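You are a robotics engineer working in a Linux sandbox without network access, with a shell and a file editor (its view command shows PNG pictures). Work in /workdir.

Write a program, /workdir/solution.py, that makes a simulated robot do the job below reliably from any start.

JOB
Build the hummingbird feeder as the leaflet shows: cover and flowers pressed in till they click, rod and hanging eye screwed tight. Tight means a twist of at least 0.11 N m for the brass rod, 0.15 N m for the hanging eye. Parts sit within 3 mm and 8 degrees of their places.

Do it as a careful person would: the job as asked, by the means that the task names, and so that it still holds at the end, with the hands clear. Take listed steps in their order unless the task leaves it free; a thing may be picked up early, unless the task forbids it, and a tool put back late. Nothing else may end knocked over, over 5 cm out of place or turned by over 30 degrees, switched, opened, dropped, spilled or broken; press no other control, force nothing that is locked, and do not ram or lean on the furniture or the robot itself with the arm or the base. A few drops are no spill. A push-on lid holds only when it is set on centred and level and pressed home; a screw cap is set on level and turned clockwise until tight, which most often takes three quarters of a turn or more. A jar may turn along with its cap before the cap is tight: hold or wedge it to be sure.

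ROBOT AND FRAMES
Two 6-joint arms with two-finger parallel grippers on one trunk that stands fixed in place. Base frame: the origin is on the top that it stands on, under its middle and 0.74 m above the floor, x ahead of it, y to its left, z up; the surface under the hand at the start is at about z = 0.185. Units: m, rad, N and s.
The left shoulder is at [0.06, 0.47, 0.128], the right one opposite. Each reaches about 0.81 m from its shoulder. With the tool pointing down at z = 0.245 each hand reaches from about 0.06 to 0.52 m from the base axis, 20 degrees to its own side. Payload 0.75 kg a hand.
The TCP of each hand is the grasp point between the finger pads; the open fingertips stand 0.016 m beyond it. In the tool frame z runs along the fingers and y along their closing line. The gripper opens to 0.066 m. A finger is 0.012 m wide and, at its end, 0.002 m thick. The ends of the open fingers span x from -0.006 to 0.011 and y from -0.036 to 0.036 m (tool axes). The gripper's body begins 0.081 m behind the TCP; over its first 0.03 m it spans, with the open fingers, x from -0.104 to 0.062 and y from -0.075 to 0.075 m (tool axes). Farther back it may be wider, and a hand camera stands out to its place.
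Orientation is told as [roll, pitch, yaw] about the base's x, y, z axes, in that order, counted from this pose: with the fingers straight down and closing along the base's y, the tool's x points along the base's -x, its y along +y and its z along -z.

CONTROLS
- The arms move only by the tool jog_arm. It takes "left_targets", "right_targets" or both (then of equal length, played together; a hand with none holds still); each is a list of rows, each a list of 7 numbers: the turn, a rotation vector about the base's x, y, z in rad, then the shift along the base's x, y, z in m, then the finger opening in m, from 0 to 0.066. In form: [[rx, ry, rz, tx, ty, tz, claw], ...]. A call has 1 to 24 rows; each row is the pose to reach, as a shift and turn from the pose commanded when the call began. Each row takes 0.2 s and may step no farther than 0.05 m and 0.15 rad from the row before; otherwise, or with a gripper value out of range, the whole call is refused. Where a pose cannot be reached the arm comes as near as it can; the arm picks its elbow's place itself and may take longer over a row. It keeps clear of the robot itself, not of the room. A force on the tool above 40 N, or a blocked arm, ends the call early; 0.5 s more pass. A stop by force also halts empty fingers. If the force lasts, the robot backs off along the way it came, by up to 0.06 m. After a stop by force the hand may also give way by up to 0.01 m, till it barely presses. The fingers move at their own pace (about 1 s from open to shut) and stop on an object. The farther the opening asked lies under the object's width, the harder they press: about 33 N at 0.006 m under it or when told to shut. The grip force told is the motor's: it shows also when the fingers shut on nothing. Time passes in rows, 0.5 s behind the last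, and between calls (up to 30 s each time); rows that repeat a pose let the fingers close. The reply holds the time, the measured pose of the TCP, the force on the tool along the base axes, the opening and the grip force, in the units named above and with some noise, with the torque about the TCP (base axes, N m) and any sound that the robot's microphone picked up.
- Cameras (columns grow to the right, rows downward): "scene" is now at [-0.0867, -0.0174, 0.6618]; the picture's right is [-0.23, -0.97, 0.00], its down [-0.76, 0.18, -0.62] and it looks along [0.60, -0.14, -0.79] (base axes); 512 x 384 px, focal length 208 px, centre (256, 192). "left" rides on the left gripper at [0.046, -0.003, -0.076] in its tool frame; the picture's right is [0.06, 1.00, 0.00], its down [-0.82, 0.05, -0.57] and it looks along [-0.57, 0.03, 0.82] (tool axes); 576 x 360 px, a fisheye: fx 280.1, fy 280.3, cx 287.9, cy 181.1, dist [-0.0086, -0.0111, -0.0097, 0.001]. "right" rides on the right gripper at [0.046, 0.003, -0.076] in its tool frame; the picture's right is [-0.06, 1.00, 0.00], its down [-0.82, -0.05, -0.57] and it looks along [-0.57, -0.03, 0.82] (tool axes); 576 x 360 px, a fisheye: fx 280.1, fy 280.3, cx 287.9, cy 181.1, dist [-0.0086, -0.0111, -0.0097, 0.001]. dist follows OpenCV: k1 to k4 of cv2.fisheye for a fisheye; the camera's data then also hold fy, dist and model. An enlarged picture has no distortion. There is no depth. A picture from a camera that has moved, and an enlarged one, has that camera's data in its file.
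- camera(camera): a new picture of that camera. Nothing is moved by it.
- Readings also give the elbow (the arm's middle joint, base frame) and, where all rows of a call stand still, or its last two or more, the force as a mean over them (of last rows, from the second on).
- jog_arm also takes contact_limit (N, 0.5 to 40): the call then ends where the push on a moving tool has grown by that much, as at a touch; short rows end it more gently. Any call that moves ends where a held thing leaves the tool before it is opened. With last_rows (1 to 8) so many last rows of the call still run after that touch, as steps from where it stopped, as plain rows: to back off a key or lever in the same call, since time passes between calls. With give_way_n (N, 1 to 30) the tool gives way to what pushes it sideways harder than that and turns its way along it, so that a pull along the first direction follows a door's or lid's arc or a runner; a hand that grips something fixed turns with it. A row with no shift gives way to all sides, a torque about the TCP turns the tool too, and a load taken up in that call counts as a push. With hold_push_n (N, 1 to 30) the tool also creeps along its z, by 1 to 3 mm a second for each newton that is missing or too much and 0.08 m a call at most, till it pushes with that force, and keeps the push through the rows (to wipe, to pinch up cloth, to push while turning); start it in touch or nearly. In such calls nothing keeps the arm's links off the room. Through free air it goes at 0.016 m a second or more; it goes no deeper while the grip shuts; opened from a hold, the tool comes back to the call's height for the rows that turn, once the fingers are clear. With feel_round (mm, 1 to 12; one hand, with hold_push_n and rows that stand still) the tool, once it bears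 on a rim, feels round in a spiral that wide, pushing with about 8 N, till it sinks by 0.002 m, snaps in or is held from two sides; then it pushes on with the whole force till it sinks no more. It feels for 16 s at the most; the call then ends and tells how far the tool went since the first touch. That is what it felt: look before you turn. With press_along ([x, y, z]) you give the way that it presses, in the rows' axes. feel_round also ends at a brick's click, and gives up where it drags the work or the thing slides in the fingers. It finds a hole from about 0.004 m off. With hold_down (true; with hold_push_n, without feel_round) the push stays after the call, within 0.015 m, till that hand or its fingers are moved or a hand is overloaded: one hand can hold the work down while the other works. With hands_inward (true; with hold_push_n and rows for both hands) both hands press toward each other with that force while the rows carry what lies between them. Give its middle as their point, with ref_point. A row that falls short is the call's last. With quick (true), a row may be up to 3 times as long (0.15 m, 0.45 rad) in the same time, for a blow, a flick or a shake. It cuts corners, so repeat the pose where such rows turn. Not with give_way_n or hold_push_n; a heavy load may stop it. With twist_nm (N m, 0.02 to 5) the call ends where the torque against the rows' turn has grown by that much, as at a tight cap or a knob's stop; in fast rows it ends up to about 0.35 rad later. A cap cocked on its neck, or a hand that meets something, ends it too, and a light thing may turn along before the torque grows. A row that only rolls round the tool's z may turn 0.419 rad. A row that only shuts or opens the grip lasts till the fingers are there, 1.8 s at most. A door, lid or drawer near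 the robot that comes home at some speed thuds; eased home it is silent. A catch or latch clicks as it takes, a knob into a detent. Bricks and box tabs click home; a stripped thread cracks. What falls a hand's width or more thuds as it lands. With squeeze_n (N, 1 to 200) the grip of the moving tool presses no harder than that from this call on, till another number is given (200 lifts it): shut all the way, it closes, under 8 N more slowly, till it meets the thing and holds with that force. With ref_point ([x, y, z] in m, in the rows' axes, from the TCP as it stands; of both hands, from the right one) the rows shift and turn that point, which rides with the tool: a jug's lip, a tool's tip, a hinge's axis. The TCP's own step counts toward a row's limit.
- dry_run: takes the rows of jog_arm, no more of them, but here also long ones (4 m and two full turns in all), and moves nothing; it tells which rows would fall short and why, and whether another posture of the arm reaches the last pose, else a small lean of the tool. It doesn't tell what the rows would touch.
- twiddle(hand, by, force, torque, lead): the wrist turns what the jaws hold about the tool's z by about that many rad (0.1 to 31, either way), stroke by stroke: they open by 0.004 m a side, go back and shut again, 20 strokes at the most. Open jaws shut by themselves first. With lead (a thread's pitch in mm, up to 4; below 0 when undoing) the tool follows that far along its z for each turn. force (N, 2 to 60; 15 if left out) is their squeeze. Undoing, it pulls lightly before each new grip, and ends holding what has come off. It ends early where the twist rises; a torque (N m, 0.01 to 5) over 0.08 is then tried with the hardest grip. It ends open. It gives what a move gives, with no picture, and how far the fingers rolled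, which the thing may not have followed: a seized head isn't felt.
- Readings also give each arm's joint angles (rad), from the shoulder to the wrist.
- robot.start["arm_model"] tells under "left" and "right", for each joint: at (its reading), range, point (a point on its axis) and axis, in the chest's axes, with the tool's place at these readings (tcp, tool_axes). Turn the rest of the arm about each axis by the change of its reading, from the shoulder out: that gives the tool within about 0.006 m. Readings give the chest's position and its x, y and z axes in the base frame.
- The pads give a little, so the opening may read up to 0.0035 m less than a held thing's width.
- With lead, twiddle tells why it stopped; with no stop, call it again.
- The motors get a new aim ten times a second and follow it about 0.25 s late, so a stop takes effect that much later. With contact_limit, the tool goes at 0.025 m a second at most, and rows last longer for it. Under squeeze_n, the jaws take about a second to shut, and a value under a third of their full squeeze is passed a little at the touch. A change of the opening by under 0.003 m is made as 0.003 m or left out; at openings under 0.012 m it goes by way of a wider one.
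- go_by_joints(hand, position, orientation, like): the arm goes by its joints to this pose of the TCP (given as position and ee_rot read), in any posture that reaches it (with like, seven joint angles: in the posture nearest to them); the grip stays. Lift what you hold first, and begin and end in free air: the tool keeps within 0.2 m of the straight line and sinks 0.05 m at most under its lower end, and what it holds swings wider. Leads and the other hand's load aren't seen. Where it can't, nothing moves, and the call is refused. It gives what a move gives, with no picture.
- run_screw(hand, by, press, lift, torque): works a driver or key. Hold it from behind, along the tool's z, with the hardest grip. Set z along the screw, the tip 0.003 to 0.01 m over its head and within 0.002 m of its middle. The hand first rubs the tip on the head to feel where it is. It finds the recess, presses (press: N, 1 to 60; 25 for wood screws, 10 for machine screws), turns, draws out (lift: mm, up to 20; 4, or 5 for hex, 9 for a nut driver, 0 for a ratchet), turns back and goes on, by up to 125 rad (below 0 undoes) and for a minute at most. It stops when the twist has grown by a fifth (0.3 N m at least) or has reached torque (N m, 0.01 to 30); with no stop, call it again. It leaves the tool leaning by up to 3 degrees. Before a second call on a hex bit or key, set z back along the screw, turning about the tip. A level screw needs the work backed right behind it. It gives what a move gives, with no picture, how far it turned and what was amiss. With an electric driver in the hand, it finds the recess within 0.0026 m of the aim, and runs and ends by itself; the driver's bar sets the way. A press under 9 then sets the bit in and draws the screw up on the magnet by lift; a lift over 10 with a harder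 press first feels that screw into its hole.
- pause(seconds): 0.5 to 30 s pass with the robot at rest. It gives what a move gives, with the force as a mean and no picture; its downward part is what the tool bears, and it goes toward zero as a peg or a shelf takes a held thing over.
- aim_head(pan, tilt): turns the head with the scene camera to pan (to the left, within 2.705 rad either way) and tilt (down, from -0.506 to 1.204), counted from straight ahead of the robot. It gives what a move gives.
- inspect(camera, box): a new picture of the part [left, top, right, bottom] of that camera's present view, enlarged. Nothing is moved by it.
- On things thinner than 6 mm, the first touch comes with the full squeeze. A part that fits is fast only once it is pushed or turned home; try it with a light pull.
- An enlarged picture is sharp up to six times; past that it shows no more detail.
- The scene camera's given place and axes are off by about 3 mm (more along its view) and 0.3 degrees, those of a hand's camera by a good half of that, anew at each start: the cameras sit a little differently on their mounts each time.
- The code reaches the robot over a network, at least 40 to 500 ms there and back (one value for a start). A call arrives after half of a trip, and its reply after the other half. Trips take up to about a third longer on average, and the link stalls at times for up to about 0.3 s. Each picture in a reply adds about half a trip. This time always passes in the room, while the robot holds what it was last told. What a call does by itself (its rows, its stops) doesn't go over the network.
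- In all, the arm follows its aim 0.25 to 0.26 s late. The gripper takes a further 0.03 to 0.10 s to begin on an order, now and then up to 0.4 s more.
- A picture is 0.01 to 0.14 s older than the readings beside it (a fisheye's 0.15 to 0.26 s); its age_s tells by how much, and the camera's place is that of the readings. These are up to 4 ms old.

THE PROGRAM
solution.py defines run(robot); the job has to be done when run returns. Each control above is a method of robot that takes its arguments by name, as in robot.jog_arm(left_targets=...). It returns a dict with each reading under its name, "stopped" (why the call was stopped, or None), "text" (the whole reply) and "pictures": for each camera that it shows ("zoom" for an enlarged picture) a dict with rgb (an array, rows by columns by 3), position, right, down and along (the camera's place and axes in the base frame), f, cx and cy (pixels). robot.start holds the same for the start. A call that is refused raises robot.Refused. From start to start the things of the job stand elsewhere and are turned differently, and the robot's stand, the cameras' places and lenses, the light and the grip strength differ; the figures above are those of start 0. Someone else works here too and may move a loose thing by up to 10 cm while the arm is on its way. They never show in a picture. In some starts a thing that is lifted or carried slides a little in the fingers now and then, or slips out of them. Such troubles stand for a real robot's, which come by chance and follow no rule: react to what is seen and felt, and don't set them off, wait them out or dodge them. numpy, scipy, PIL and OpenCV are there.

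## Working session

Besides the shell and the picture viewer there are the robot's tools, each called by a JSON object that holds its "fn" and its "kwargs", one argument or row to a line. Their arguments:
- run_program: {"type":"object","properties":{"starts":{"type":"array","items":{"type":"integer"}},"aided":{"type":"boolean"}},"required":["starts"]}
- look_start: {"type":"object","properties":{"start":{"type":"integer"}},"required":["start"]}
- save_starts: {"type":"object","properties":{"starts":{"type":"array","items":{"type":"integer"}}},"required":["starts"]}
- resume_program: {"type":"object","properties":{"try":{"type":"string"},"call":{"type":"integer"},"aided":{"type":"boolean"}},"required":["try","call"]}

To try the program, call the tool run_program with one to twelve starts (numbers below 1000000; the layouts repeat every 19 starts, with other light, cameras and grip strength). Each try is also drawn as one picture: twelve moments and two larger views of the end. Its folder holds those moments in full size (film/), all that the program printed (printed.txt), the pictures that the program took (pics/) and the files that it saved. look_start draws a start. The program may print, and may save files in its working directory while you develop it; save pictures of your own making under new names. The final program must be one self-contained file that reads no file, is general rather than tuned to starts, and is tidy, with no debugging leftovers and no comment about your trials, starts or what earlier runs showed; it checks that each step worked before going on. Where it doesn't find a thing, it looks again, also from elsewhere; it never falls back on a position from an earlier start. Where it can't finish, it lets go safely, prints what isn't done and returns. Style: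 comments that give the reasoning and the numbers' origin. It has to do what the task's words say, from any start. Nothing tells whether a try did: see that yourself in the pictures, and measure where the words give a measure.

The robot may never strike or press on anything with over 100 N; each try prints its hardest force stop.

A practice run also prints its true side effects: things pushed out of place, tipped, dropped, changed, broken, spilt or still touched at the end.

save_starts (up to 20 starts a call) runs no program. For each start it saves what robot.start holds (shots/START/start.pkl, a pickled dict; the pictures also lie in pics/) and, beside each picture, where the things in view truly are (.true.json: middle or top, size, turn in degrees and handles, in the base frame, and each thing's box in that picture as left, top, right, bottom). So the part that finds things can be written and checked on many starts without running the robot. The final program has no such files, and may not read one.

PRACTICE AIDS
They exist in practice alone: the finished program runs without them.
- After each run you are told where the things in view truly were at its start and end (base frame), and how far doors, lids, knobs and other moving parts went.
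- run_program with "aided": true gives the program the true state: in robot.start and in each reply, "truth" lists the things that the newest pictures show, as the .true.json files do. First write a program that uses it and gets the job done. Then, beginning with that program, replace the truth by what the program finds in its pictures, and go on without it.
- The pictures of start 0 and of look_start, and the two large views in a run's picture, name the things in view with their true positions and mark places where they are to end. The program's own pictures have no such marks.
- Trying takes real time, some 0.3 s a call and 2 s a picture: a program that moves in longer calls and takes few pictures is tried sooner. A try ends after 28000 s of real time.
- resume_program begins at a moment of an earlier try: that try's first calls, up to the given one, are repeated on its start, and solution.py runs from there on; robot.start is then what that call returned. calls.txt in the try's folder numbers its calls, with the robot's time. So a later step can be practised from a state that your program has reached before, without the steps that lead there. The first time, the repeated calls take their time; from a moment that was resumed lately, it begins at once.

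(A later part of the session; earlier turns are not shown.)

```bash
cd /workdir; cat src/a_core.py src/b_vision.py
```

```text
import itertools

import cv2
import numpy as np
from scipy.spatial import ConvexHull
from scipy.spatial.transform import Rotation

# ----------------------------------------------------------------------------------------------
# Poses: 4 x 4 matrices in the base frame. Lengths are millimetres; only the calls use metres.
# ----------------------------------------------------------------------------------------------

UP = np.array([0.0, 0.0, 1.0])
FINGERS_DOWN = np.diag([-1.0, 1.0, -1.0])
DEG = np.pi / 180


class Trouble(Exception):
    """A step did not work as it should."""


def norm(v):
    return float(np.linalg.norm(v))


def unit(v):
    return v / (np.linalg.norm(v, axis=-1, keepdims=True) + 1e-12)


def turn(vector):
    return Rotation.from_rotvec(vector).as_matrix()


def turn_between(a, b):
    """The least rotation vector that takes the unit vector a to b."""
    return unit(np.cross(a, b)) * np.arccos(np.clip(a @ b, -1, 1))


def pose(place=(0, 0, 0), axes=np.eye(3)):
    result = np.eye(4)
    result[:3, :3], result[:3, 3] = axes, place
    return result


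def inverse(a):
    return pose(-a[:3, :3].T @ a[:3, 3], a[:3, :3].T)


def carry(a, points):
    return np.asarray(points, float) @ a[:3, :3].T + a[:3, 3]


def shifted(a, by):
    return pose(a[:3, 3] + by, a[:3, :3])


def turned(a, vector, about):
    return pose(about + turn(vector) @ (a[:3, 3] - about), turn(vector) @ a[:3, :3])


def difference(a, b):
    """The shift and the rotation vector that lead from pose a to pose b."""
    return b[:3, 3] - a[:3, 3], Rotation.from_matrix(b[:3, :3] @ a[:3, :3].T).as_rotvec()


def between(a, b, share):
    shift, vector = difference(a, b)
    return pose(a[:3, 3] + share * shift, turn(share * vector) @ a[:3, :3])


def lean_of(a):
    """The angle between a part's axis and the vertical."""
    return float(np.arccos(np.clip(a[2, 2], -1, 1)))


def upright(a):
    """The same place and heading, with the axis set vertical."""
    return turned(a, turn_between(a[:3, 2], UP), a[:3, 3])


def tool_axes(heading, tilt):
    """The tool with its fingers tilted from straight down toward the heading, camera behind."""
    return Rotation.from_euler("ZY", [heading, -tilt]).as_matrix() @ FINGERS_DOWN


def camera_pose(data):
    return pose(1000 * np.asarray(data["position"], float),
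                Rotation.from_matrix(np.array([data["right"], data["down"], data["along"]]).T).as_matrix())


# ----------------------------------------------------------------------------------------------
# The parts, as edges to look for and as solids that hide edges. A part's origin is the middle
# of its foot, its z runs up its axis.
# ----------------------------------------------------------------------------------------------


def circle(radius, z, x=0.0, y=0.0, middle=0.0, span=2 * np.pi):
    """Points of a level circle or arc, each with its tangent."""
    count = int(min(90, 10 + 1.6 * radius) * span / (2 * np.pi)) + 1
    a = middle + span * ((np.arange(count) + 0.5) / count - 0.5)
    return np.c_[x + radius * np.cos(a), y + radius * np.sin(a), z + 0 * a, -np.sin(a), np.cos(a), 0 * a]


def line(start, end, count):
    start, end = np.array(start, float), np.array(end, float)
    return np.c_[np.linspace(start, end, count), np.tile(unit(end - start), (count, 1))]


def around(radius, count):
    return [(radius * np.cos(a), radius * np.sin(a)) for a in 2 * np.pi * np.arange(count) / count]


class Shape:
    """creases: fixed edges. sides: upright cylinders (radius, bottom, top, x, y). wires: (middle
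    line, radius). tubes: solids (inner, outer, bottom, top, x, y). spin: the turn after which
    the part looks the same, 0 for a round one."""

    def __init__(self, name, colour, creases, sides=(), wires=(), tubes=(), spin=0.0):
        self.name, self.colour, self.wires, self.spin = name, colour, wires, spin
        self.creases = np.vstack(creases)
        self.sides = [(*side, 0.0, 0.0)[:5] for side in sides]
        self.tubes = [(*tube, 0.0, 0.0)[:6] for tube in tubes]
        self.points = points = self.edges(np.array([1e3, 0, 1e3]))[:, :3]
        self.height = points[:, 2].max()
        self.radius = np.linalg.norm(points[:, :2], axis=1).max()
        self.middle = np.array([0, 0, self.height / 2])
        self.hull = np.array([(x, y, z) for x, y in around(1.04 * self.radius, 12) for z in (0, self.height)])
        self.size = np.linalg.norm(points - self.middle, axis=1).max()

    def edges(self, eye):
        """The creases and the outlines as they show from the eye, in the part's frame."""
        found = [self.creases]
        for radius, bottom, top, x, y in self.sides:
            toward = np.arctan2(eye[1] - y, eye[0] - x)
            half = np.arccos(min(1.0, radius / (np.hypot(eye[0] - x, eye[1] - y) + 1e-9)))
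            for a in (toward - half, toward + half):
                foot = (x + radius * np.cos(a), y + radius * np.sin(a))
                found.append(line((*foot, bottom + 0.7), (*foot, top - 0.7), int(3 + (top - bottom) / 3)))
        for middle, radius in self.wires:
            across = radius * unit(np.cross(middle[:, 3:], middle[:, :3] - eye))
            found += [middle + np.c_[side * across, 0 * across] for side in (1, -1)]
        return np.vstack(found)

    def hides(self, points, eye):
        """Which points have one of the tubes, shrunk by 0.3 mm, between them and the eye."""
        way, hidden = eye - points, np.zeros(len(points), bool)
        flat = (way[:, :2] ** 2).sum(1) + 1e-9
        rise = np.where(abs(way[:, 2]) < 1e-6, 1e-6, way[:, 2])
        for inner, outer, bottom, top, x, y in self.tubes:
            start = points[:, :2] - (x, y)
            nearest = -(start * way[:, :2]).sum(1) / flat
            miss = (start ** 2).sum(1) / flat - nearest ** 2
            within = np.sqrt(np.maximum((outer - 0.3) ** 2 / flat - miss, 0))
            bore = np.sqrt(np.maximum((inner + 0.3) ** 2 / flat - miss, 0)) * (inner > 0)
            a, b = (bottom + 0.3 - points[:, 2]) / rise, (top - 0.3 - points[:, 2]) / rise
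            enter = np.maximum(np.maximum(np.minimum(a, b), nearest - within), 0)
            leave = np.minimum(np.minimum(np.maximum(a, b), nearest + within), 1)
            hidden |= (leave > enter) & ~((enter > nearest - bore) & (leave < nearest + bore))
        return hidden


class Group:
    """Parts that are fast to one another, seen as one shape in the frame of the first."""

    def __init__(self, members):
        self.members, first = members, members[0][0]
        self.name, self.colour, self.spin = first.name, None, first.spin
        self.radius, self.middle, self.size = first.radius, first.middle, first.size

    def edges(self, eye):
        found = [(local, shape.edges(carry(inverse(local), eye))) for shape, local in self.members]
        return np.vstack([np.c_[carry(local, edges[:, :3]), edges[:, 3:] @ local[:3, :3].T] for local, edges in found])

    def hides(self, points, eye):
        return np.any([shape.hides(carry(inverse(local), points), carry(inverse(local), eye))
                       for shape, local in self.members], axis=0)


class Block:
    """A convex body, such as a piece of a gripper."""

    def __init__(self, corners, margin=0.0):
        hull = ConvexHull(corners)
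        self.corners = corners[hull.vertices]
        self.faces = np.unique(hull.equations.round(6), axis=0) - [0, 0, 0, margin]

    def gap(self, points):
        """The distance to the nearest point; beside an edge it is reckoned a little short."""
        return (points @ self.faces[:, :3].T + self.faces[:, 3]).max(1).min(initial=1e3)

    def hides(self, points, eye):
        start = points @ self.faces[:, :3].T + self.faces[:, 3]
        slope = (eye - points) @ self.faces[:, :3].T
        share = -start / np.where(abs(slope) < 1e-9, 1e-9, slope)
        return np.where(slope < 0, share, 0).max(1).clip(0) < np.where(slope >= 0, share, 1).min(1).clip(None, 1)


def gripper_blocks(width, margin=0.0):
    """Both fingers, each widening from 12 x 2 mm at its end to 55 x 19 mm, and the body."""
    sections = (16, (-4, 8), (0, 2)), (-45, (-22, 33), (2, 21)), (-75, (-22, 28), (2, 21))
    fingers = [[(x, side * (width / 2 + y), z) for z, xs, ys in sections for x in xs for y in ys] for side in (1, -1)]
    body = list(itertools.product((-104, 62), (-75, 75), (-81, -180)))
    return [Block(np.array(corners, float), margin) for corners in (*fingers, body)]


# The sizes are measured in enlarged pictures from the hand cameras.
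PORTS = around(48, 3)
BASIN = Shape("basin", None,
              [circle(68.6, 36.6), circle(66.4, 36.6), circle(76, 4.8), circle(76, 6.7), circle(70, 6.7),
               circle(8, 4.6), circle(2.1, 65), circle(3, 58.2)],
              sides=[(8, 6, 55), (3, 58, 64), (70, 8, 34)], tubes=[(70, 76, 4.8, 6.7), (0, 3, 58, 64.3)])
RING = Shape("perch ring", "red", [circle(radius, z) for radius in (71.2, 75) for z in (0, 13.3)],
             wires=[(circle(96.1, 25.5), 2.95)] + [(line((*a, 11), (*b, 22), 8), 2.5)
                                                  for a, b in zip(around(78, 4), around(92, 4))],
             tubes=[(71.2, 75, 0, 13.3), (94, 98.2, 23.5, 27.5)], spin=np.pi / 2)
COVER = Shape("cover", "red",
              [circle(74, 0), circle(74, 12), circle(17, 12), circle(17, 30), circle(8.6, 30)]
              + [circle(radius, 14, *port) for port in PORTS for radius in (11, 6.1)],
              sides=[(17, 12, 30), (74, 0, 12)], tubes=[(8.6, 74, 0, 12), (8.6, 17, 11, 30)], spin=2 * np.pi / 3)
FLOWER = Shape("flower", "yellow",
               [circle(1.6, 19.7), circle(3.5, 0)]
               + [circle(radius, z, x, y, np.arctan2(y, x), 2.2)
                  for radius, out, z in ((6.3, 7.7, 13.2), (6.5, 8, 22), (5.45, 6.5, 23)) for x, y in around(out, 6)],
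               sides=[(4.5, 1, 10)] + [(6.4, 15, 21, *petal) for petal in around(7.9, 6)],
               tubes=[(8, 12.5, 18, 22), (0, 9, 13, 19.8), (0, 4.5, 1, 14)]
               + [(0, 6.55, 13, 19.8, *petal) for petal in around(7.7, 6)], spin=np.pi / 3)
ROD = Shape("brass rod", "yellow",
            [circle(10.7, 0), circle(9.4, 19), circle(4, 19), circle(9, 66.5), circle(9, 69.7), circle(3, 69.7),
             circle(3, 94), circle(2, 103)],
            sides=[(10.8, 0, 18), (4, 19, 66.5), (3, 69.7, 94)],
            tubes=[(0, 10.7, 0, 18), (0, 4, 0, 67), (0, 9, 66.5, 69.7), (0, 3, 0, 102)])
MOAT = Shape("moat cup", "red", [circle(24, 0), circle(24, 23), circle(21.1, 23), circle(7, 26), circle(3.55, 26)],
             sides=[(24, 0, 23), (7, 5, 26)], tubes=[(21.1, 24, 0, 23), (3.55, 24, 0, 3), (3.55, 7, 0, 26)])
EYE = Shape("hanging eye", "yellow", [circle(10.7, 0), circle(9.2, 16)], sides=[(10.8, 0, 15)],
            wires=[(circle(12.8, 0)[:, [0, 2, 1, 3, 5, 4]] + [0, 0, 30.1, 0, 0, 0], 2.15)],
            tubes=[(0, 10.7, 0, 15)], spin=np.pi)


# ----------------------------------------------------------------------------------------------
# Seeing: a part's pose is the one at which its edges lie on the picture's edges.
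# ----------------------------------------------------------------------------------------------


def colour_mask(rgb, colour):
    """By ratios, and loosely, as the colour cast varies: wood may pass for yellow."""
    red, green, blue = cv2.GaussianBlur(rgb.astype(np.float32), (0, 0), 0.8).transpose(2, 0, 1) + 1
    if colour == "red":
        return (green < 0.62 * red) & (green - blue < 0.4 * (red - green)) & (red > 40)
    return (blue < 0.66 * green) & (green - blue > 0.5 * (red - green)) & (red > 50)


class Picture:
    """An enlarged picture, which has no distortion."""

    def __init__(self, data, arm, screens):
        self.rgb, self.arm, self.screens = np.asarray(data["rgb"]), arm, screens
        self.focal, self.centre = data["f"], np.array([data["cx"], data["cy"]]) - 0.5
        self.smooth = cv2.GaussianBlur(self.rgb.astype(np.float32), (0, 0), 0.8)
        self.given = camera_pose(data)
        self.fields = {}
        if arm:
            self.joints = arm.backward(self.given @ inverse(arm.mount))

    @property
    def tool(self):
        return self.arm.forward(self.joints + self.arm.offset)

    @property
    def pose(self):
        return self.tool @ self.arm.mount if self.arm else self.given

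    def pixels(self, points):
        """Where points of the camera's frame show."""
        return self.focal * points[..., :2] / np.maximum(points[..., 2:], 1.0) + self.centre

    def holds(self, pixels):
        return np.all((pixels > 3) & (pixels < np.array(self.rgb.shape[1::-1]) - 4), axis=-1)

    def outline(self, shape, local, screens):
        """The unhidden edge points of a part at a pose in the camera's frame: the points in
        that frame, their pixels and the normals there."""
        eye = inverse(local)[:3, 3]
        edges = shape.edges(eye)
        edges = edges[~shape.hides(edges[:, :3], eye)]
        points = carry(local, edges[:, :3])
        seen = np.ones(len(points), bool)
        for screen, into in screens:
            seen &= ~screen.hides(carry(into, points), into[:3, 3])
        points, tangents = points[seen], edges[seen, 3:] @ local[:3, :3].T
        pixels = self.pixels(points)
        along = unit(self.pixels(points + 0.05 * tangents) - pixels)
        return points, pixels, np.c_[-along[:, 1], along[:, 0]]

    def field(self, colour, blur):
        """The edges' directions as doubled angles, of length 1 where the edge is clear. Clutter
        cancels out in them. Only edges beside the colour count."""
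        key = colour, round(blur, 1)
        if key not in self.fields:
            dx, dy = (cv2.Sobel(self.smooth, -1, *order) / 8 for order in ((1, 0), (0, 1)))
            xx, yy, xy = (cv2.GaussianBlur(v.sum(2), (0, 0), 1.0) for v in (dx * dx, dy * dy, dx * dy))
            field = np.dstack([xx - yy, 2 * xy]) / (xx + yy + 12)[..., None]
            if colour:
                field *= cv2.dilate(colour_mask(self.rgb, colour).astype(np.uint8), np.ones((7, 7)))[..., None]
            self.fields[key] = cv2.GaussianBlur(field, (0, 0), blur)
        return self.fields[key]

    def edge_offsets(self, pixels, normals, reach):
        """How far along each normal the edge lies, or nan. From afar it isn't clear which edge
        is the right one, so all pull alike."""
        steps = np.arange(-reach - 1, reach + 1.01, 0.5)
        profile = 0
        for aside in (-1.5, 0, 1.5):
            at = (pixels + aside * normals[:, ::-1] * (-1, 1))[:, None] + normals[:, None] * steps[:, None]
            profile += cv2.remap(self.smooth, at.astype(np.float32), None, cv2.INTER_LINEAR,
                                 borderMode=cv2.BORDER_REPLICATE) / 3
        slope = np.linalg.norm(profile[:, 2:] - profile[:, :-2], axis=2)
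        before, here, after, steps = slope[:, :-2], slope[:, 1:-1], slope[:, 2:], steps[2:-2]
        merit = ((here >= after) & (here > before) & (here > 2.5)) * np.sqrt(here.clip(0, 15))
        merit = merit * np.exp(-2 * (steps / (reach + 1)) ** 2)
        if reach > 3:
            return np.where(merit.any(1), merit @ steps / (merit.sum(1) + 1e-9), np.nan)
        best = np.arange(len(pixels)), merit.argmax(1)
        nudge = 0.25 * (before - after)[best] / np.minimum((before - 2 * here + after)[best], -1e-6)
        return np.where(merit[best] > 0, steps[best[1]] + nudge, np.nan)


class Sight:
    """A part as one picture shows it. match is the share of its unhidden edge that was found."""

    def __init__(self, shape, picture, local, spread, match, shown):
        self.shape, self.picture, self.local = shape, picture, local
        self.spread, self.match, self.shown = spread, match, shown

    @property
    def pose(self):
        return self.picture.pose @ self.local


def screens_in(picture, others):
    """What may hide a part, each with the step from the camera's frame into its own."""
    camera = picture.pose
    return picture.screens + [(shape, inverse(place) @ camera) for shape, place in others]


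def fit(shape, picture, guess, doubt, others=(), start=None):
    """Gauss-Newton steps from a guess, with edges sought ever nearer, from 12 pixels to 2.
    doubt holds how far the guess may be off: across, in height (mm) and in lean (rad)."""
    camera, screens = picture.pose, screens_in(picture, others)
    weights = 1 / np.array([doubt[0], doubt[0], doubt[1], doubt[2], doubt[2], doubt[2]]) ** 2
    prior = np.diag(weights)
    prior[3:, 3:] += np.outer(guess[:3, 2], guess[:3, 2]) * (10 - weights[5])
    now, normal = guess if start is None else start, prior
    for reach in np.r_[np.geomspace(12, 2, 14), 2]:
        points, pixels, normals = picture.outline(shape, inverse(camera) @ now, screens)
        inside = picture.holds(pixels)
        if inside.sum() < 12:
            return Sight(shape, picture, inverse(camera) @ now, np.linalg.inv(prior), 0.0, 0.0)
        points, pixels, normals = points[inside], pixels[inside], normals[inside]
        offsets = picture.edge_offsets(pixels, normals, round(reach))
        found, offsets = ~np.isnan(offsets), np.nan_to_num(offsets)
        rates = np.c_[picture.focal * normals, -((pixels - picture.centre) * normals).sum(1)] / points[:, 2:]
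        rates = rates @ camera[:3, :3].T
        rates = np.c_[rates, np.cross(carry(camera, points) - now[:3, 3], rates)]
        trust = found / (1 + (offsets / (0.3 * reach)) ** 2) ** 2 / (0.3 * reach) ** 2
        normal = prior + rates.T @ (trust[:, None] * rates)
        step = np.linalg.solve(normal, rates.T @ (trust * offsets) + prior @ np.concatenate(difference(now, guess)))
        now = pose(now[:3, 3] + step[:3], turn(step[3:]) @ now[:3, :3])
    # An edge counts as found within a pixel, or within the 0.15 mm to which the sizes are known.
    good = found & (abs(offsets) < max(1.0, 0.15 * picture.focal / points[:, 2].mean()))
    field = picture.field(shape.colour, 0.5)[tuple(np.round(pixels[:, ::-1]).astype(int).T)]
    good &= (field * doubled(normals)).sum(1) > 0.1
    whole = len(picture.outline(shape, inverse(camera) @ now, [])[0])
    return Sight(shape, picture, inverse(camera) @ now, np.linalg.inv(normal), good.mean(), len(good) / whole)


def doubled(normals):
    return np.c_[normals[:, 0] ** 2 - normals[:, 1] ** 2, 2 * normals[:, 0] * normals[:, 1]]


def spins(shape, guess):
    """The guess, spun about its axis in steps that move the part's rim by about 4 mm."""
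    count = int(np.clip(shape.spin * shape.radius / 4, 1, 20))
    return [guess @ pose(axes=turn(UP * a)) for a in shape.spin * (np.arange(count) - count // 2) / count]


def hunt(shape, picture, guesses, reach, others=(), keep=3):
    """Slides each guess over a level square of that reach, and gives the poses whose edges
    agree best with the picture's."""
    camera, screens, ranked = picture.pose, screens_in(picture, others), []
    scale = picture.focal / max(carry(inverse(camera), guesses[0][:3, 3])[2], 30)
    step = max(reach / 14, 2 / scale)
    field = picture.field(shape.colour, max(1.0, 0.6 * step * scale))
    ticks = step * np.arange(-round(reach / step), round(reach / step) + 1)
    shifts = np.array([(x, y, 0) for x in ticks for y in ticks])
    for guess in guesses:
        points, _, normals = picture.outline(shape, inverse(camera) @ guess, screens)
        if len(points) < 12:
            continue
        pixels = picture.pixels(points + (shifts @ camera[:3, :3])[:, None])
        met = cv2.remap(field, pixels.astype(np.float32), None, cv2.INTER_LINEAR)
        scores = (met * doubled(normals)).sum((1, 2)) / (len(points) + 30)
        grid = scores.reshape(len(ticks), -1).astype(np.float32)
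        peaks = np.flatnonzero(grid >= cv2.dilate(grid, np.ones((3, 3))))
        ranked += [(scores[i], shifted(guess, shifts[i])) for i in peaks[np.argsort(-scores[peaks])[:keep]]]
    return sorted(ranked, key=lambda entry: -entry[0])[:keep]


def locate(shape, picture, guess, reach, doubt, others=(), any_spin=True):
    """The best sight of a part within reach of the guess."""
    starts = [place for _, place in hunt(shape, picture, [guess], reach, others, keep=2)]
    if any_spin and shape.spin and starts:
        starts = [hunt(shape, picture, spins(shape, place), 3, others, keep=1)[0][1] for place in starts]
    best, guess = max(((fit(shape, picture, place, doubt, others), place) for place in [guess] + starts),
                      key=lambda pair: pair[0].match)
    # A fit can catch on a neighbouring edge. Other leans and distances may free it.
    for axis, sign in itertools.product(range(3), (1, -1)):
        if 0.35 < best.match < 0.8 and doubt[2] > 0.012:
            middle = carry(best.pose, shape.middle)
            start = (turned(best.pose, sign * doubt[2] * np.eye(3)[axis], middle) if axis < 2
                     else shifted(best.pose, sign * doubt[1] * unit(middle - picture.pose[:3, 3])))
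            best = max(best, fit(shape, picture, guess, doubt, others, start), key=lambda sight: sight.match)
    return best


def scan(shape, picture, middle, reach, guesses, others, keep):
    """Seeks a part all over a square of the table, lying as one of the guesses at the origin."""
    ticks = 80 * np.arange(-(reach // 80), reach // 80 + 1)
    into, ranked = inverse(picture.pose), []
    for x, y in itertools.product(middle[0] + ticks, middle[1] + ticks):
        if np.all(abs(picture.pixels(carry(into, (x, y, 0))) / picture.rgb.shape[1::-1] - 0.5) < 0.6):
            ranked += hunt(shape, picture, [shifted(guess, (x, y, 0)) for guess in guesses], 42, keep=2)
    sights = []
    for _, place in sorted(ranked, key=lambda entry: -entry[0]):
        if len(sights) < keep and all(norm(place[:2, 3] - s.pose[:2, 3]) > 15 for s in sights):
            sights.append(locate(shape, picture, place, 4, (5, 2, 0.01 + 0.1 * (lean_of(place) > 0.1)), others))
    return sorted(sights, key=lambda s: -s.match)
```

```bash
cd /workdir; cat src/c_arm.py
```

```text
# ----------------------------------------------------------------------------------------------
# The arms. Joints here: waist, upper arm's elevation, elbow's bend, forearm roll, wrist pitch,
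# wrist roll.
# ----------------------------------------------------------------------------------------------

OPEN = 66.0
WRIST_TO_TOOL = np.array([[0.0, 0, 1], [0, 1, 0], [-1, 0, 0]])
# Friction lets a joint rest this far (rad) to either side of its command: half the gap between
# where it stops coming from above and from below. Refined while the arm moves.
SLACK = np.array([3.0, 20.0, 8.0, 2.5, 4.5, 3.5]) * 1e-3
# N m a radian, from the torque readings while the tool is pressed on the table.
STIFFNESS = np.array([150.0, 300, 450, 63, 200, 30])
# The ranges of arm_model in these joints. The elbow stays bent and the wrist unstraightened,
# as the arm loses a freedom there.
LOWEST = np.array([-3.0, 0.17, 0.2, -2.9, 0.15, -3.0])
HIGHEST = np.array([3.0, 3.1, 2.85, 2.9, 2.17, 3.0])
# Kept free in plans, for the joints' offsets (up to 6 degrees) and for later corrections.
SPARE = np.array([0.1, 0.08, 0.28, 0.2, 0.12, 0.15])


class Arm:
    """One arm. Poses given to it and told by it are true ones, as far as it is calibrated."""

    def __init__(self, robot, side):
        self.robot, self.side = robot, side
        start = robot.start
        model = start["arm_model"][side]
        points = 1000 * np.array(model["point"] + [model["tcp"]])
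        self.shoulder = points[1] + 1000 * np.array(start["chest position"])
        self.links = [norm(points[b] - points[a]) for a, b in ((1, 3), (3, 5), (5, 7))]
        self.offset = np.zeros(6)
        self.way = np.zeros(6)
        self.opening = OPEN
        self.held, self.grip, self.source, self.clicked = None, None, None, False
        self.take(start)
        self.command, self.sag = self.joints, np.zeros(6)
        self.mount = inverse(self.forward(self.joints)) @ camera_pose(start["pictures"][side])
        # The joints' zeros may each be some degrees off, but in such a way that the TCP is
        # only some millimetres off.
        rates = self.rates(np.array([0.0, 1.1, 1.3, 0.0, 1.3, 0.0]))[:3]
        self.certainty = np.diag(1 / (np.array([1.5, 1.5, 2, 3, 3, 3]) * DEG) ** 2) + rates.T @ rates / 4.0 ** 2

    def forward(self, joints):
        waist, upper, bend = joints[:3]
        angles = np.array([upper, upper - bend])
        out, up = self.links[:2] @ np.cos(angles), self.links[:2] @ np.sin(angles)
        axes = (Rotation.from_euler("ZY", [waist, bend - upper])
                * Rotation.from_euler("XYX", joints[3:])).as_matrix() @ WRIST_TO_TOOL
        return pose(self.shoulder + [out * np.cos(waist), out * np.sin(waist), up] + self.links[2] * axes[:, 2], axes)

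    def backward(self, tool):
        first, second, hand = self.links
        wrist = tool[:3, 3] - hand * tool[:3, 2] - self.shoulder
        waist = np.arctan2(wrist[1], wrist[0])
        bend = np.arccos(np.clip((wrist @ wrist - first ** 2 - second ** 2) / (2 * first * second), -1, 1))
        upper = (np.arctan2(wrist[2], norm(wrist[:2]))
                 + np.arctan2(second * np.sin(bend), first + second * np.cos(bend)))
        m = Rotation.from_euler("ZY", [waist, bend - upper]).as_matrix().T @ tool[:3, :3] @ WRIST_TO_TOOL.T
        return np.array([waist, upper, bend, np.arctan2(m[1, 0], -m[2, 0]),
                         np.arccos(np.clip(m[0, 0], -1, 1)), np.arctan2(m[0, 1], m[0, 2])])

    def rates(self, joints):
        """The tool's shift and turn for each radian of each joint."""
        here = self.forward(joints)
        return np.array([np.concatenate(difference(here, self.forward(joints + step)))
                         for step in 1e-6 * np.eye(6)]).T * 1e6

    def reaches(self, tool, spare=1.0):
        joints = self.backward(tool) - self.offset
        return bool(np.all(joints > LOWEST + spare * SPARE) and np.all(joints < HIGHEST - spare * SPARE))

    def strain(self, tool):
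        """A cost for a stretched elbow and a rolled wrist, which make small moves inexact."""
        joints = self.backward(tool)
        return 2 * max(0, 0.8 - joints[2]) ** 2 + 0.3 * joints[3] ** 2 + 0.08 * joints[5] ** 2

    def within_reach(self, tool):
        """The pose, drawn toward the shoulder as far as needed."""
        for _ in range(60):
            if self.backward(tool)[2] > LOWEST[2] + 0.1:
                break
            tool = shifted(tool, 5 * unit((self.shoulder - tool[:3, 3]) * (1, 1, 0)))
        return tool

    def heading_to(self, place):
        return np.arctan2(place[1] - self.shoulder[1], place[0] - self.shoulder[0])

    def distance_to(self, place):
        return norm(place[:2] - self.shoulder[:2])

    @property
    def tool(self):
        return self.forward(self.joints + self.offset)

    def take(self, reply):
        """Takes over the readings of a reply."""
        axes = Rotation.from_euler("xyz", reply[self.side + "_ee_rot"]).as_matrix() @ FINGERS_DOWN
        self.joints = self.backward(pose(1000 * np.array(reply[self.side + "_position"]), axes))
        self.width = 1000 * reply[self.side + "_gripper_width"]
        self.force = np.array(reply[self.side + "_contact_force"])
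        self.torque = np.array(reply[self.side + "_ft_torque"])
        self.clicked |= "snap" in reply["text"]
        self.reply = reply

    def calibrate(self, picture, sight, height=None):
        """Learns the joints' offsets from a level part: it seems to lean as the camera does."""
        rates = self.rates(picture.joints + self.offset)
        rows, errors = list(rates[3:5]), list(turn_between(sight.pose[:3, 2], UP)[:2])
        noise = np.zeros((3, 3))
        noise[:2, :2] = 9 * sight.spread[3:5, 3:5] + np.eye(2) * (0.2 * DEG) ** 2
        noise[2, 2] = 9 * sight.spread[2, 2] + 2.0 ** 2
        if height is not None:
            lever = sight.pose[:3, 3] - picture.tool[:3, 3]
            rows.append(rates[2] + np.cross(rates[3:].T, lever)[:, 2])
            errors.append(height - sight.pose[2, 3])
        rows, errors = np.array(rows), np.array(errors)
        noise = noise[:len(rows), :len(rows)]
        # The offsets drift a little with posture and load, so old sights fade.
        spread = np.linalg.inv(self.certainty) + np.eye(6) * (0.02 * DEG) ** 2
        if errors @ np.linalg.solve(rows @ spread @ rows.T + noise, errors) > 25:
            return
        self.certainty = np.linalg.inv(spread) + rows.T @ np.linalg.solve(noise, rows)
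        self.offset = self.offset + np.linalg.solve(self.certainty, rows.T @ np.linalg.solve(noise, errors))

    def jump(self, goal):
        """Rows count from the last command, which no reading tells. This move gives it outright."""
        self.command, self.sag = self.backward(goal) - self.offset, np.zeros(6)
        goal = self.forward(self.command)
        self.take(self.robot.go_by_joints(
            hand=self.side, position=(goal[:3, 3] / 1000).tolist(), like=list(self.reply[self.side + "_joint angles"]),
            orientation=Rotation.from_matrix(goal[:3, :3] @ FINGERS_DOWN).as_euler("xyz").tolist()))

    def send(self, commands, rest=0, **options):
        """Plays joint commands. The sag under the arm's weight is added to them."""
        path = [self.command]
        for a, b in zip([self.command, *commands], commands):
            # A row may step 50 mm and 0.15 rad, or 0.419 rad if it only rolls.
            steps = [self.rates(joints) @ (b - a) for joints in (a, b)]
            count = max(max(norm(step[:3]) / 45, norm(step[3:]) / (0.135 if any((b - a)[:5]) else 0.4)) for step in steps)
            path += list(np.linspace(a, b, int(count) + 2)[1:])
        path += path[-1:] * rest
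        for first in range(0, len(path) - 1, 24):
            piece, rows = np.array(path[first:first + 25]), []
            for joints in piece[1:]:
                shift, vector = difference(self.forward(piece[0] + self.sag), self.forward(joints + self.sag))
                rows.append([float(v) for v in (*vector, *shift / 1000, self.opening / 1000)])
            self.take(self.robot.jog_arm(**{self.side + "_targets": rows}, **options))
            self.command = piece[-1]
            if self.reply["stopped"]:
                if "row's line" in self.reply["stopped"]:
                    passed = np.linspace(piece[:-1], piece[1:], 40).reshape(-1, 6)
                    self.command = passed[np.linalg.norm(passed - self.joints, axis=1).argmin()]
                else:
                    self.command = self.joints - self.sag
                break
        return self.reply

    def follow(self, route, rest=1):
        """Runs through joint readings. Each joint's command leads it by its slack, which is
        crossed at once where the joint turns round, so that all joints set off together."""
        commands, before, joints = [], self.joints, self.joints
        lead = np.clip(self.command - joints, -SLACK, SLACK)
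        for goal in route:
            way = np.where(abs(goal - joints) > 2e-4, np.sign(goal - joints), 0)
            self.way, lead = np.where(way == 0, self.way, way), np.where(way == 0, lead, way * SLACK)
            commands.append(goal + lead)
            joints = goal
        if self.send(commands, rest)["stopped"]:
            raise Trouble(f"the {self.side} arm was stopped: {self.reply['stopped']}")
        # A joint that has slid now lags its command by just its slack; one that stuck, by less.
        asked = abs(joints - before)
        stuck = (abs(self.joints - before) < 0.3 * asked) & (asked < 0.02)
        lead = np.where(asked > 2e-4, lead * np.where(stuck, 0.75, 1.0), self.command - self.joints)
        command = self.joints + np.clip(lead, -SLACK, SLACK)
        self.command, self.sag = command, self.sag + self.command - command

    def line(self, start, goal, speed):
        """The joint readings, row by row, of a straight line at the speed in mm a second."""
        shift, vector = difference(start, goal)
        count = int(np.ceil(max(norm(shift) / (0.2 * speed), norm(vector) / 0.12) - 1e-3))
        return [self.backward(between(start, goal, (i + 1) / count)) - self.offset for i in range(count)]

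    def swing(self, start, goal, speed):
        """The same for a move in which all joints turn evenly."""
        count = max(len(self.line(start, goal, speed)), 1)
        return list(np.linspace(self.backward(start), self.backward(goal), count + 1)[1:] - self.offset)

    def move(self, goal, speed=120.0):
        self.follow(self.line(self.tool, goal, speed) or [self.joints])

    def settle(self, goal, within=0.6, height_within=1.2, tries=6):
        """Corrects by the readings till the TCP is at the goal. The wrist has the least slack,
        so it makes the small corrections; 100 mm a radian weighs its lean against the place."""
        weights = np.array([1, 1, within / height_within, 40, 40, 40])
        for _ in range(tries):
            shift, vector = difference(self.tool, goal)
            if norm(shift[:2]) < within and abs(shift[2]) < height_within and norm(vector) < 1.5 * DEG:
                return True
            error = weights * np.concatenate([shift, vector])
            rates = weights[:, None] * self.rates(self.joints + self.offset)
            best = None
            for free in itertools.product((True, False), repeat=4):
                free = np.array([*free[:3], True, free[3], True])
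                step = np.zeros(6)
                step[free] = np.linalg.lstsq(rates[:, free], error, rcond=None)[0]
                # Turning a joint round lands it less exactly, by about a sixth of its slack.
                risk = np.linalg.norm(rates, axis=0) * SLACK / 6 * (step * self.way < 0)
                cost = norm(error - rates @ step) ** 2 + risk @ risk
                if best is None or cost < best[0]:
                    best = cost, step
            self.follow([self.joints + best[1]])
        return False

    def bearing(self, force):
        """How far the soft joints' commands must lie ahead to bear straight down with a force."""
        return -force * self.rates(self.joints)[2] / 1000 / STIFFNESS

    def press(self, most, step=4.0):
        """Presses harder and harder, till something clicks or the force is reached."""
        for _ in range(int(1.6 * most / step)):
            if self.clicked or self.force[2] > most or self.send([self.command + self.bearing(step)], 2)["stopped"]:
                break

    def roll(self, to, step=0.39, sink=0.0, **options):
        """Turns the wrist alone, by steps of so many rad a row, sinking that many mm a turn."""
        by = to - self.command[5]
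        change = np.linalg.solve(self.rates(self.joints), [0, 0, -sink * by / (2 * np.pi), 0, 0, 0])
        change[5] = by
        self.send(list(self.command + np.outer(np.linspace(0, 1, int(abs(by) / step) + 2)[1:], change)), 1, **options)

    def relax(self):
        self.way = np.zeros(6)
        self.send(list(np.linspace(self.command, self.joints, 3)[1:]), 1)

    def set_fingers(self, opening, **options):
        self.opening = float(np.clip(opening, 0, OPEN))
        self.send([self.command], 2, **options)
```

```bash
cd /workdir; cat src/d_bench.py
```

```text
# ----------------------------------------------------------------------------------------------
# The bench: what lies where, how to look at it, and how to move and grip among it.
# ----------------------------------------------------------------------------------------------

# For each part: the width that the fingers shut on, and how high above its foot their ends are.
# The rod's 12 mm keep its top 6 mm short of the gripper's body.
HOLDS = {BASIN: (16, 39), RING: (6, 16), COVER: (34, 16.5), FLOWER: (27, 13), ROD: (22, 12), MOAT: (48, 9), EYE: (22, 5)}
# How far a part leans when it has fallen over, from the two rims that it then rests on, and how
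# high its foot is then.
FALLEN = {FLOWER: [(53 * DEG, 3)], ROD: [(91.5 * DEG, 11)], EYE: [(90 * DEG, 11)], MOAT: [(90 * DEG, 24)]}
SURE = 0.62  # Parts match by 0.7 to 0.95, other things by under 0.6.
TRAY = 5.0  # The trays' floors lie this far above the table.


class Part:
    """A part stands by itself, or rides on a base and is then placed in that one's frame."""

    def __init__(self, shape, place):
        self.shape, self.base, self.local, self.fast = shape, None, place, False

    @property
    def pose(self):
        return self.base.pose @ self.local if self.base else self.local

    @pose.setter
    def pose(self, place):
        self.local = inverse(self.base.pose) @ place if self.base else place

    @property
    def place(self):
        return self.pose[:3, 3]

    @property
    def middle(self):
        return carry(self.pose, self.shape.middle)

    def ride(self, base, seat, fast=False):
        """Puts the part on its seat in the base's frame, with the spin that it has."""
        self.local = pose(seat, upright(inverse(base.pose) @ self.pose)[:3, :3])
        self.base, self.fast = base, fast


def backed(tool, by):
    return shifted(tool, -by * tool[:3, 2])


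def spun(a, angle):
    return a @ pose(axes=turn(UP * angle))


def at_rest(a):
    """A part that stands is level, whatever the camera's small errors make of it."""
    return upright(a) if lean_of(a) < 12 * DEG else a


def holds(shape):
    """Ways to hold a part: a cost, and the tool's pose in the part's frame."""
    for tilt, degrees in itertools.product(np.arange(0, 61, 7.5) * DEG, range(0, 360, 15)):
        # The pads touch 4 mm from their ends, which is 12 mm beyond the TCP. A tilted finger
        # has a corner lower than that, so it grips higher.
        height, a = HOLDS[shape][1] + 4 + 4 * np.sin(tilt), degrees * DEG
        if shape is RING and degrees % 90 == 45 and tilt < 0.3:
            for side in (1, -1):
                yield tilt, backed(pose((96.1 * np.cos(a), 96.1 * np.sin(a), height), tool_axes(a + side * np.pi / 2, tilt)), 12)
        elif shape is not RING and not (shape is EYE and degrees % 180):
            # Between its petals a flower has two of them on each finger, and can't rock.
            yield tilt + 0.5 * (shape is FLOWER and degrees % 60 != 0), backed(pose((0, 0, height), tool_axes(a, tilt)), 12)


def lying(shape):
    """The poses of a part that has fallen over at the origin."""
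    return [pose((0, 0, TRAY + height), Rotation.from_euler("ZY", [heading, lean]).as_matrix())
            for lean, height in FALLEN.get(shape, ()) for heading in np.linspace(0, 2 * np.pi, int(shape.size) // 2 + 8, False)]


class Bench:
    def __init__(self, robot):
        self.robot = robot
        self.arms = Arm(robot, "left"), Arm(robot, "right")
        self.head = robot.start["pictures"]["scene"]
        self.parts = [Part(shape, pose((0, 0, -1e3))) for shape in (BASIN, RING, COVER, *[FLOWER] * 3, ROD, MOAT, EYE)]
        self.middle, self.near_edge = None, -1e3
        # The head's pole stands on the origin, on a foot of 55 mm radius.
        top = camera_pose(self.head)[:3, 3]
        self.pole = np.vstack([circle(55, 40)[::4, :3]] + [circle(30, 0)[::5, :3] + top * z / top[2] for z in range(50, 400, 25)])

    def part(self, shape):
        return next(part for part in self.parts if part.shape is shape)

    # ---- Looking ----

    def zoom(self, arm, point, radius):
        """An enlarged picture round a point, by an arm's camera or, with None, by the head's."""
        data = self.robot.start["pictures"][arm.side] if arm else self.head
        local = carry(inverse(arm.tool @ arm.mount if arm else camera_pose(data)), point)
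        # Under 60 mm of radius, a millimetre would be more pixels than a fit can bridge.
        angle, wide = np.arccos(local[2] / norm(local)), np.arctan(max(radius, 60) / norm(local))
        # A fisheye's pixels go with the angle off its axis, a plain camera's with the tangent.
        off, half = (angle, wide) if arm else (np.tan(min(angle, 1.3)), wide / np.cos(min(angle, 1.0)) ** 1.5)
        size = np.array(np.shape(data["rgb"])[1::-1])
        side = int(np.clip(2 * data["f"] * half, 96, size.min()))
        corner = np.clip([data["cx"], data["cy"]] + data["f"] * off * unit(local[:2]) - side / 2, 0, size - side)
        box = [int(v) + extra for extra in (0, side) for v in corner]
        data = self.robot.inspect(camera=arm.side if arm else "scene", box=box)["pictures"]["zoom"]
        picture = Picture(data, arm, [])
        if arm:
            arm.joints = picture.joints
            picture.screens = [(block, arm.mount) for block in gripper_blocks(arm.width, 1.5)[:2]]
        else:
            picture.screens = [(block, inverse(hand.tool) @ picture.pose)
                               for hand in self.arms for block in gripper_blocks(hand.width, 5)]
        return picture

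    def whole(self, part):
        """The shape of a part with all that is fast to it."""
        members = [(other.shape, other.local) for other in self.parts if other.base is part and other.fast]
        return Group([(part.shape, np.eye(4))] + members) if members else part.shape

    def measure(self, part, picture, reach, doubt, any_spin=False):
        """The sight of a part near where it is thought to be."""
        others = [(other.shape, other.pose) for other in self.parts if other is not part
                  and not (other.base is part and other.fast) and norm(other.place - part.place) < 200]
        sight = locate(self.whole(part), picture, part.pose, reach, doubt, others, any_spin)
        if sight.match < SURE:
            raise Trouble(f"the {part.shape.name} isn't where it should be")
        return sight

    def look(self, arm, part, reach, any_spin=False):
        """Measures a part that is at rest, with a hand's camera."""
        picture = self.zoom(arm, part.middle, 1.1 * part.shape.size + reach)
        rates = arm.rates(picture.joints)[3:5]
        lean = np.sqrt(np.trace(rates @ np.linalg.solve(arm.certainty, rates.T))) + 0.005
        doubt = reach, 3 + 100 * lean, lean + 0.15 * (lean_of(part.pose) > 0.1)
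        sight = self.measure(part, picture, reach, doubt, any_spin)
        if part.shape.radius > 50:
            arm.calibrate(picture, sight)
        part.pose = at_rest(sight.pose)
        return sight

    def aim_head(self, point):
        way = point - camera_pose(self.head)[:3, 3]
        self.robot.aim_head(pan=0.0, tilt=float(min(np.arctan2(-way[2], way[0]), 1.2)))
        self.head = self.robot.camera(camera="scene")["pictures"]["scene"]

    def find_middle(self):
        """The red parts show even in the wide picture, and tell how far ahead the work lies."""
        self.aim_head(np.array([350.0, 0, 0]))
        camera = camera_pose(self.head)
        rows, columns = np.nonzero(colour_mask(np.asarray(self.head["rgb"]), "red"))
        rays = np.c_[columns - self.head["cx"], rows - self.head["cy"], np.full(len(rows), self.head["f"])] @ camera[:3, :3].T
        rays = rays[rays[:, 2] < -1]
        spots = camera[:3, 3] + rays * ((15 - camera[2, 3]) / rays[:, 2:])
        spots = spots[(abs(spots[:, 0] - 300) < 450) & (abs(spots[:, 1]) < 550)]
        if not len(spots):
            raise Trouble("no red part is in view")
        self.middle = np.array([np.median(spots[:, 0]) + 70, 0, 0])
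        self.aim_head(self.middle)

    def search(self, views, missing, fallen):
        """Seeks the missing parts in these pictures, each given with the square that it covers."""
        for part in sorted(missing, key=lambda part: -part.shape.size):
            if part not in missing:
                continue
            alike = [other for other in missing if other.shape is part.shape]
            known = [other for other in self.parts if other not in missing and other.base not in missing]
            shape, others = self.whole(part), [(other.shape, other.pose) for other in known]
            foot = part.place[2] if any(other.base is part for other in self.parts) else TRAY - 1
            guesses = lying(part.shape) if fallen else spins(shape, pose((0, 0, foot)))[::2 if shape is EYE else 99]
            sights = [sight for picture, middle, reach in views if guesses
                      for sight in scan(shape, picture, middle, reach, guesses, others, len(alike) + 1)]
            for sight in sorted(sights, key=lambda s: -s.match * s.shown ** 0.2):
                if (alike and sight.match > SURE and sight.shown > 0.3
                        and all(norm(other.place - sight.pose[:3, 3]) > 24 for other in known)):
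                    known.append(alike.pop())
                    known[-1].pose = at_rest(sight.pose)
                    missing.remove(known[-1])

    def survey(self, missing):
        """Finds these parts with the head's camera or, failing that, with the hands'."""
        spots = [self.middle + (0, y, 0) for y in (-270, 0, 270)]
        views = [(self.zoom(None, spot, 210), spot, 250) for spot in spots] if missing else []
        for fallen in (False, True):
            self.search(views, missing, fallen)
        if missing:
            raise Trouble("can't find the " + ", ".join(part.shape.name for part in missing))

    # ---- Moving ----

    def clearance(self, arm, tools, width, without=()):
        """The least gap between the gripper, with what it holds, and all else, over these poses."""
        load = [part for part in self.parts if arm.held and arm.held in (part, part.base)]
        blocks = gripper_blocks(width) + [Block(carry(arm.grip @ inverse(arm.held.pose) @ part.pose, part.shape.hull))
                                          for part in load]
        corners = np.vstack([block.corners for block in blocks])
        points = np.vstack([self.pole] + [carry(part.pose, part.shape.points[::2]) for part in self.parts
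                                          if part not in load and part not in without])
        head, least = camera_pose(self.head)[:3, 3], 1e3
        for tool in tools:
            local = carry(inverse(tool), points)
            x, _, z = carry(tool, corners).T
            # The leaflet stands under the head's line of sight to the near edge of the parts.
            leaflet = x - self.near_edge - (head[0] - self.near_edge) * z / head[2]
            least = min(least, z.min() - TRAY, leaflet[z < 290].min(initial=1e3), *(block.gap(local) for block in blocks))
        return least

    def travel(self, arm, goal, speed=170.0):
        """Goes up, across and down, no higher than it takes to pass 15 mm clear of everything."""
        start = arm.tool
        for height in min(start[2, 3], goal[2, 3]) + np.arange(0, 330, 15):
            ends = [arm.within_reach(shifted(end, UP * max(0, height - end[2, 3]))) for end in (start, goal)]
            across = np.linspace(*(arm.backward(end) for end in ends), 16)
            if self.clearance(arm, map(arm.forward, across), arm.width) > 15:
                break
        else:
            raise Trouble(f"the {arm.side} arm has no free way")
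        arm.follow(arm.line(start, ends[0], speed) + arm.swing(*ends, speed) + arm.line(ends[1], goal, speed))

    def park(self, arm):
        """Out of the head's view and of the other arm's way."""
        place = arm.shoulder * (1, 0.96, 0) + (270, 0, 260)
        if norm(arm.tool[:3, 3] - place) > 40:
            self.travel(arm, pose(place, tool_axes(arm.heading_to(place), 0.2)), 220)

    def view(self, arm, part):
        """Takes a hand's camera to where it has the part in the open space before the fingers."""
        distance = max(140, 2.7 * part.shape.size)
        for further, aside, tilt in itertools.product((0, 40, 80), (0, 0.6, -0.6, 1.2, -1.2), (0, 0.2, 0.4, 0.6, 0.8, 1.0)):
            axes = tool_axes(arm.heading_to(part.place) + aside, tilt)
            # 30 degrees off the tool's z, the part is about in the middle of the picture.
            local = arm.mount[:3, 3] + (distance + further) * np.array([-0.5, 0, 0.866])
            tool = pose(part.middle - axes @ local, axes)
            if arm.reaches(tool) and self.clearance(arm, [tool], OPEN) > 22:
                self.travel(arm, tool)
                if arm.opening < OPEN:
                    arm.set_fingers(OPEN)
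                return self.look(arm, part, 25, any_spin=True)
        raise Trouble(f"the {arm.side} hand can't get to the {part.shape.name}")

    # ---- Gripping ----

    def placing(self, arm, seat, hold, rise, without):
        """The best spin of a seat for this hold, and its cost. It must be reached from above too."""
        tools = [(angle, spun(seat, angle) @ hold) for angle in np.arange(0, 360, 15) * DEG]
        for cost, angle in sorted((arm.strain(tool), angle) for angle, tool in tools
                                  if arm.reaches(tool) and arm.reaches(shifted(tool, UP * rise), 0.5)):
            if self.clearance(arm, [spun(seat, angle) @ hold], arm.width if arm.held else 44, without) > 3 or arm.held:
                return cost, angle
        return np.inf, None

    def plan_hold(self, arm, part, seat, rise, without=()):
        """The easiest hold with which the part can be both taken and put on its seat."""
        width, best = min(HOLDS[part.shape][0] + 16, OPEN), (np.inf, None)
        options = [(cost + arm.strain(part.pose @ hold), hold) for cost, hold in holds(part.shape) if arm.reaches(part.pose @ hold)]
        for cost, hold in sorted(options, key=lambda option: option[0]):
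            tool = part.pose @ hold
            if cost < best[0] and self.clearance(arm, [tool, backed(tool, 20)], width, [part]) > 2:
                best = min(best, (cost + self.placing(arm, seat, hold, rise, [part, *without])[0], hold), key=lambda b: b[0])
        if best[1] is None:
            raise Trouble(f"the {arm.side} hand has no way to hold the {part.shape.name}")
        return best[1]

    def grasp(self, arm, part, hold):
        width = HOLDS[part.shape][0]
        self.travel(arm, shifted(part.pose @ hold, UP * 30))
        self.look(arm, part, 8)
        arm.opening = min(width + 18, OPEN)
        arm.settle(shifted(part.pose @ hold, UP * 30), 1.5, 5, 2)
        arm.move(part.pose @ hold, 40)
        arm.settle(part.pose @ hold)
        arm.held, arm.grip, arm.source = part, inverse(arm.tool) @ part.pose, part.pose
        arm.set_fingers(0)
        if abs(arm.width - width) > 4.5:
            raise Trouble(f"the fingers didn't shut on the {part.shape.name}")

    def lift(self, arm, by=30):
        arm.move(arm.within_reach(shifted(arm.tool, UP * by)), 50)
        self.check_grip(arm)

    def check_grip(self, arm, picture=None):
        """Measures how the part sits in the fingers now."""
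        part = arm.held
        picture = picture or self.zoom(arm, carry(arm.tool @ arm.grip, part.shape.middle), 1.2 * part.shape.size + 8)
        part.pose = picture.tool @ arm.grip
        sight = self.measure(part, picture, 8, (4, 4, 0.08))
        arm.grip, part.pose = arm.mount @ sight.local, sight.pose

    def release(self, arm):
        arm.relax()
        arm.held.pose, arm.held = at_rest(arm.tool @ arm.grip), None
        arm.set_fingers(arm.width + 16)
```

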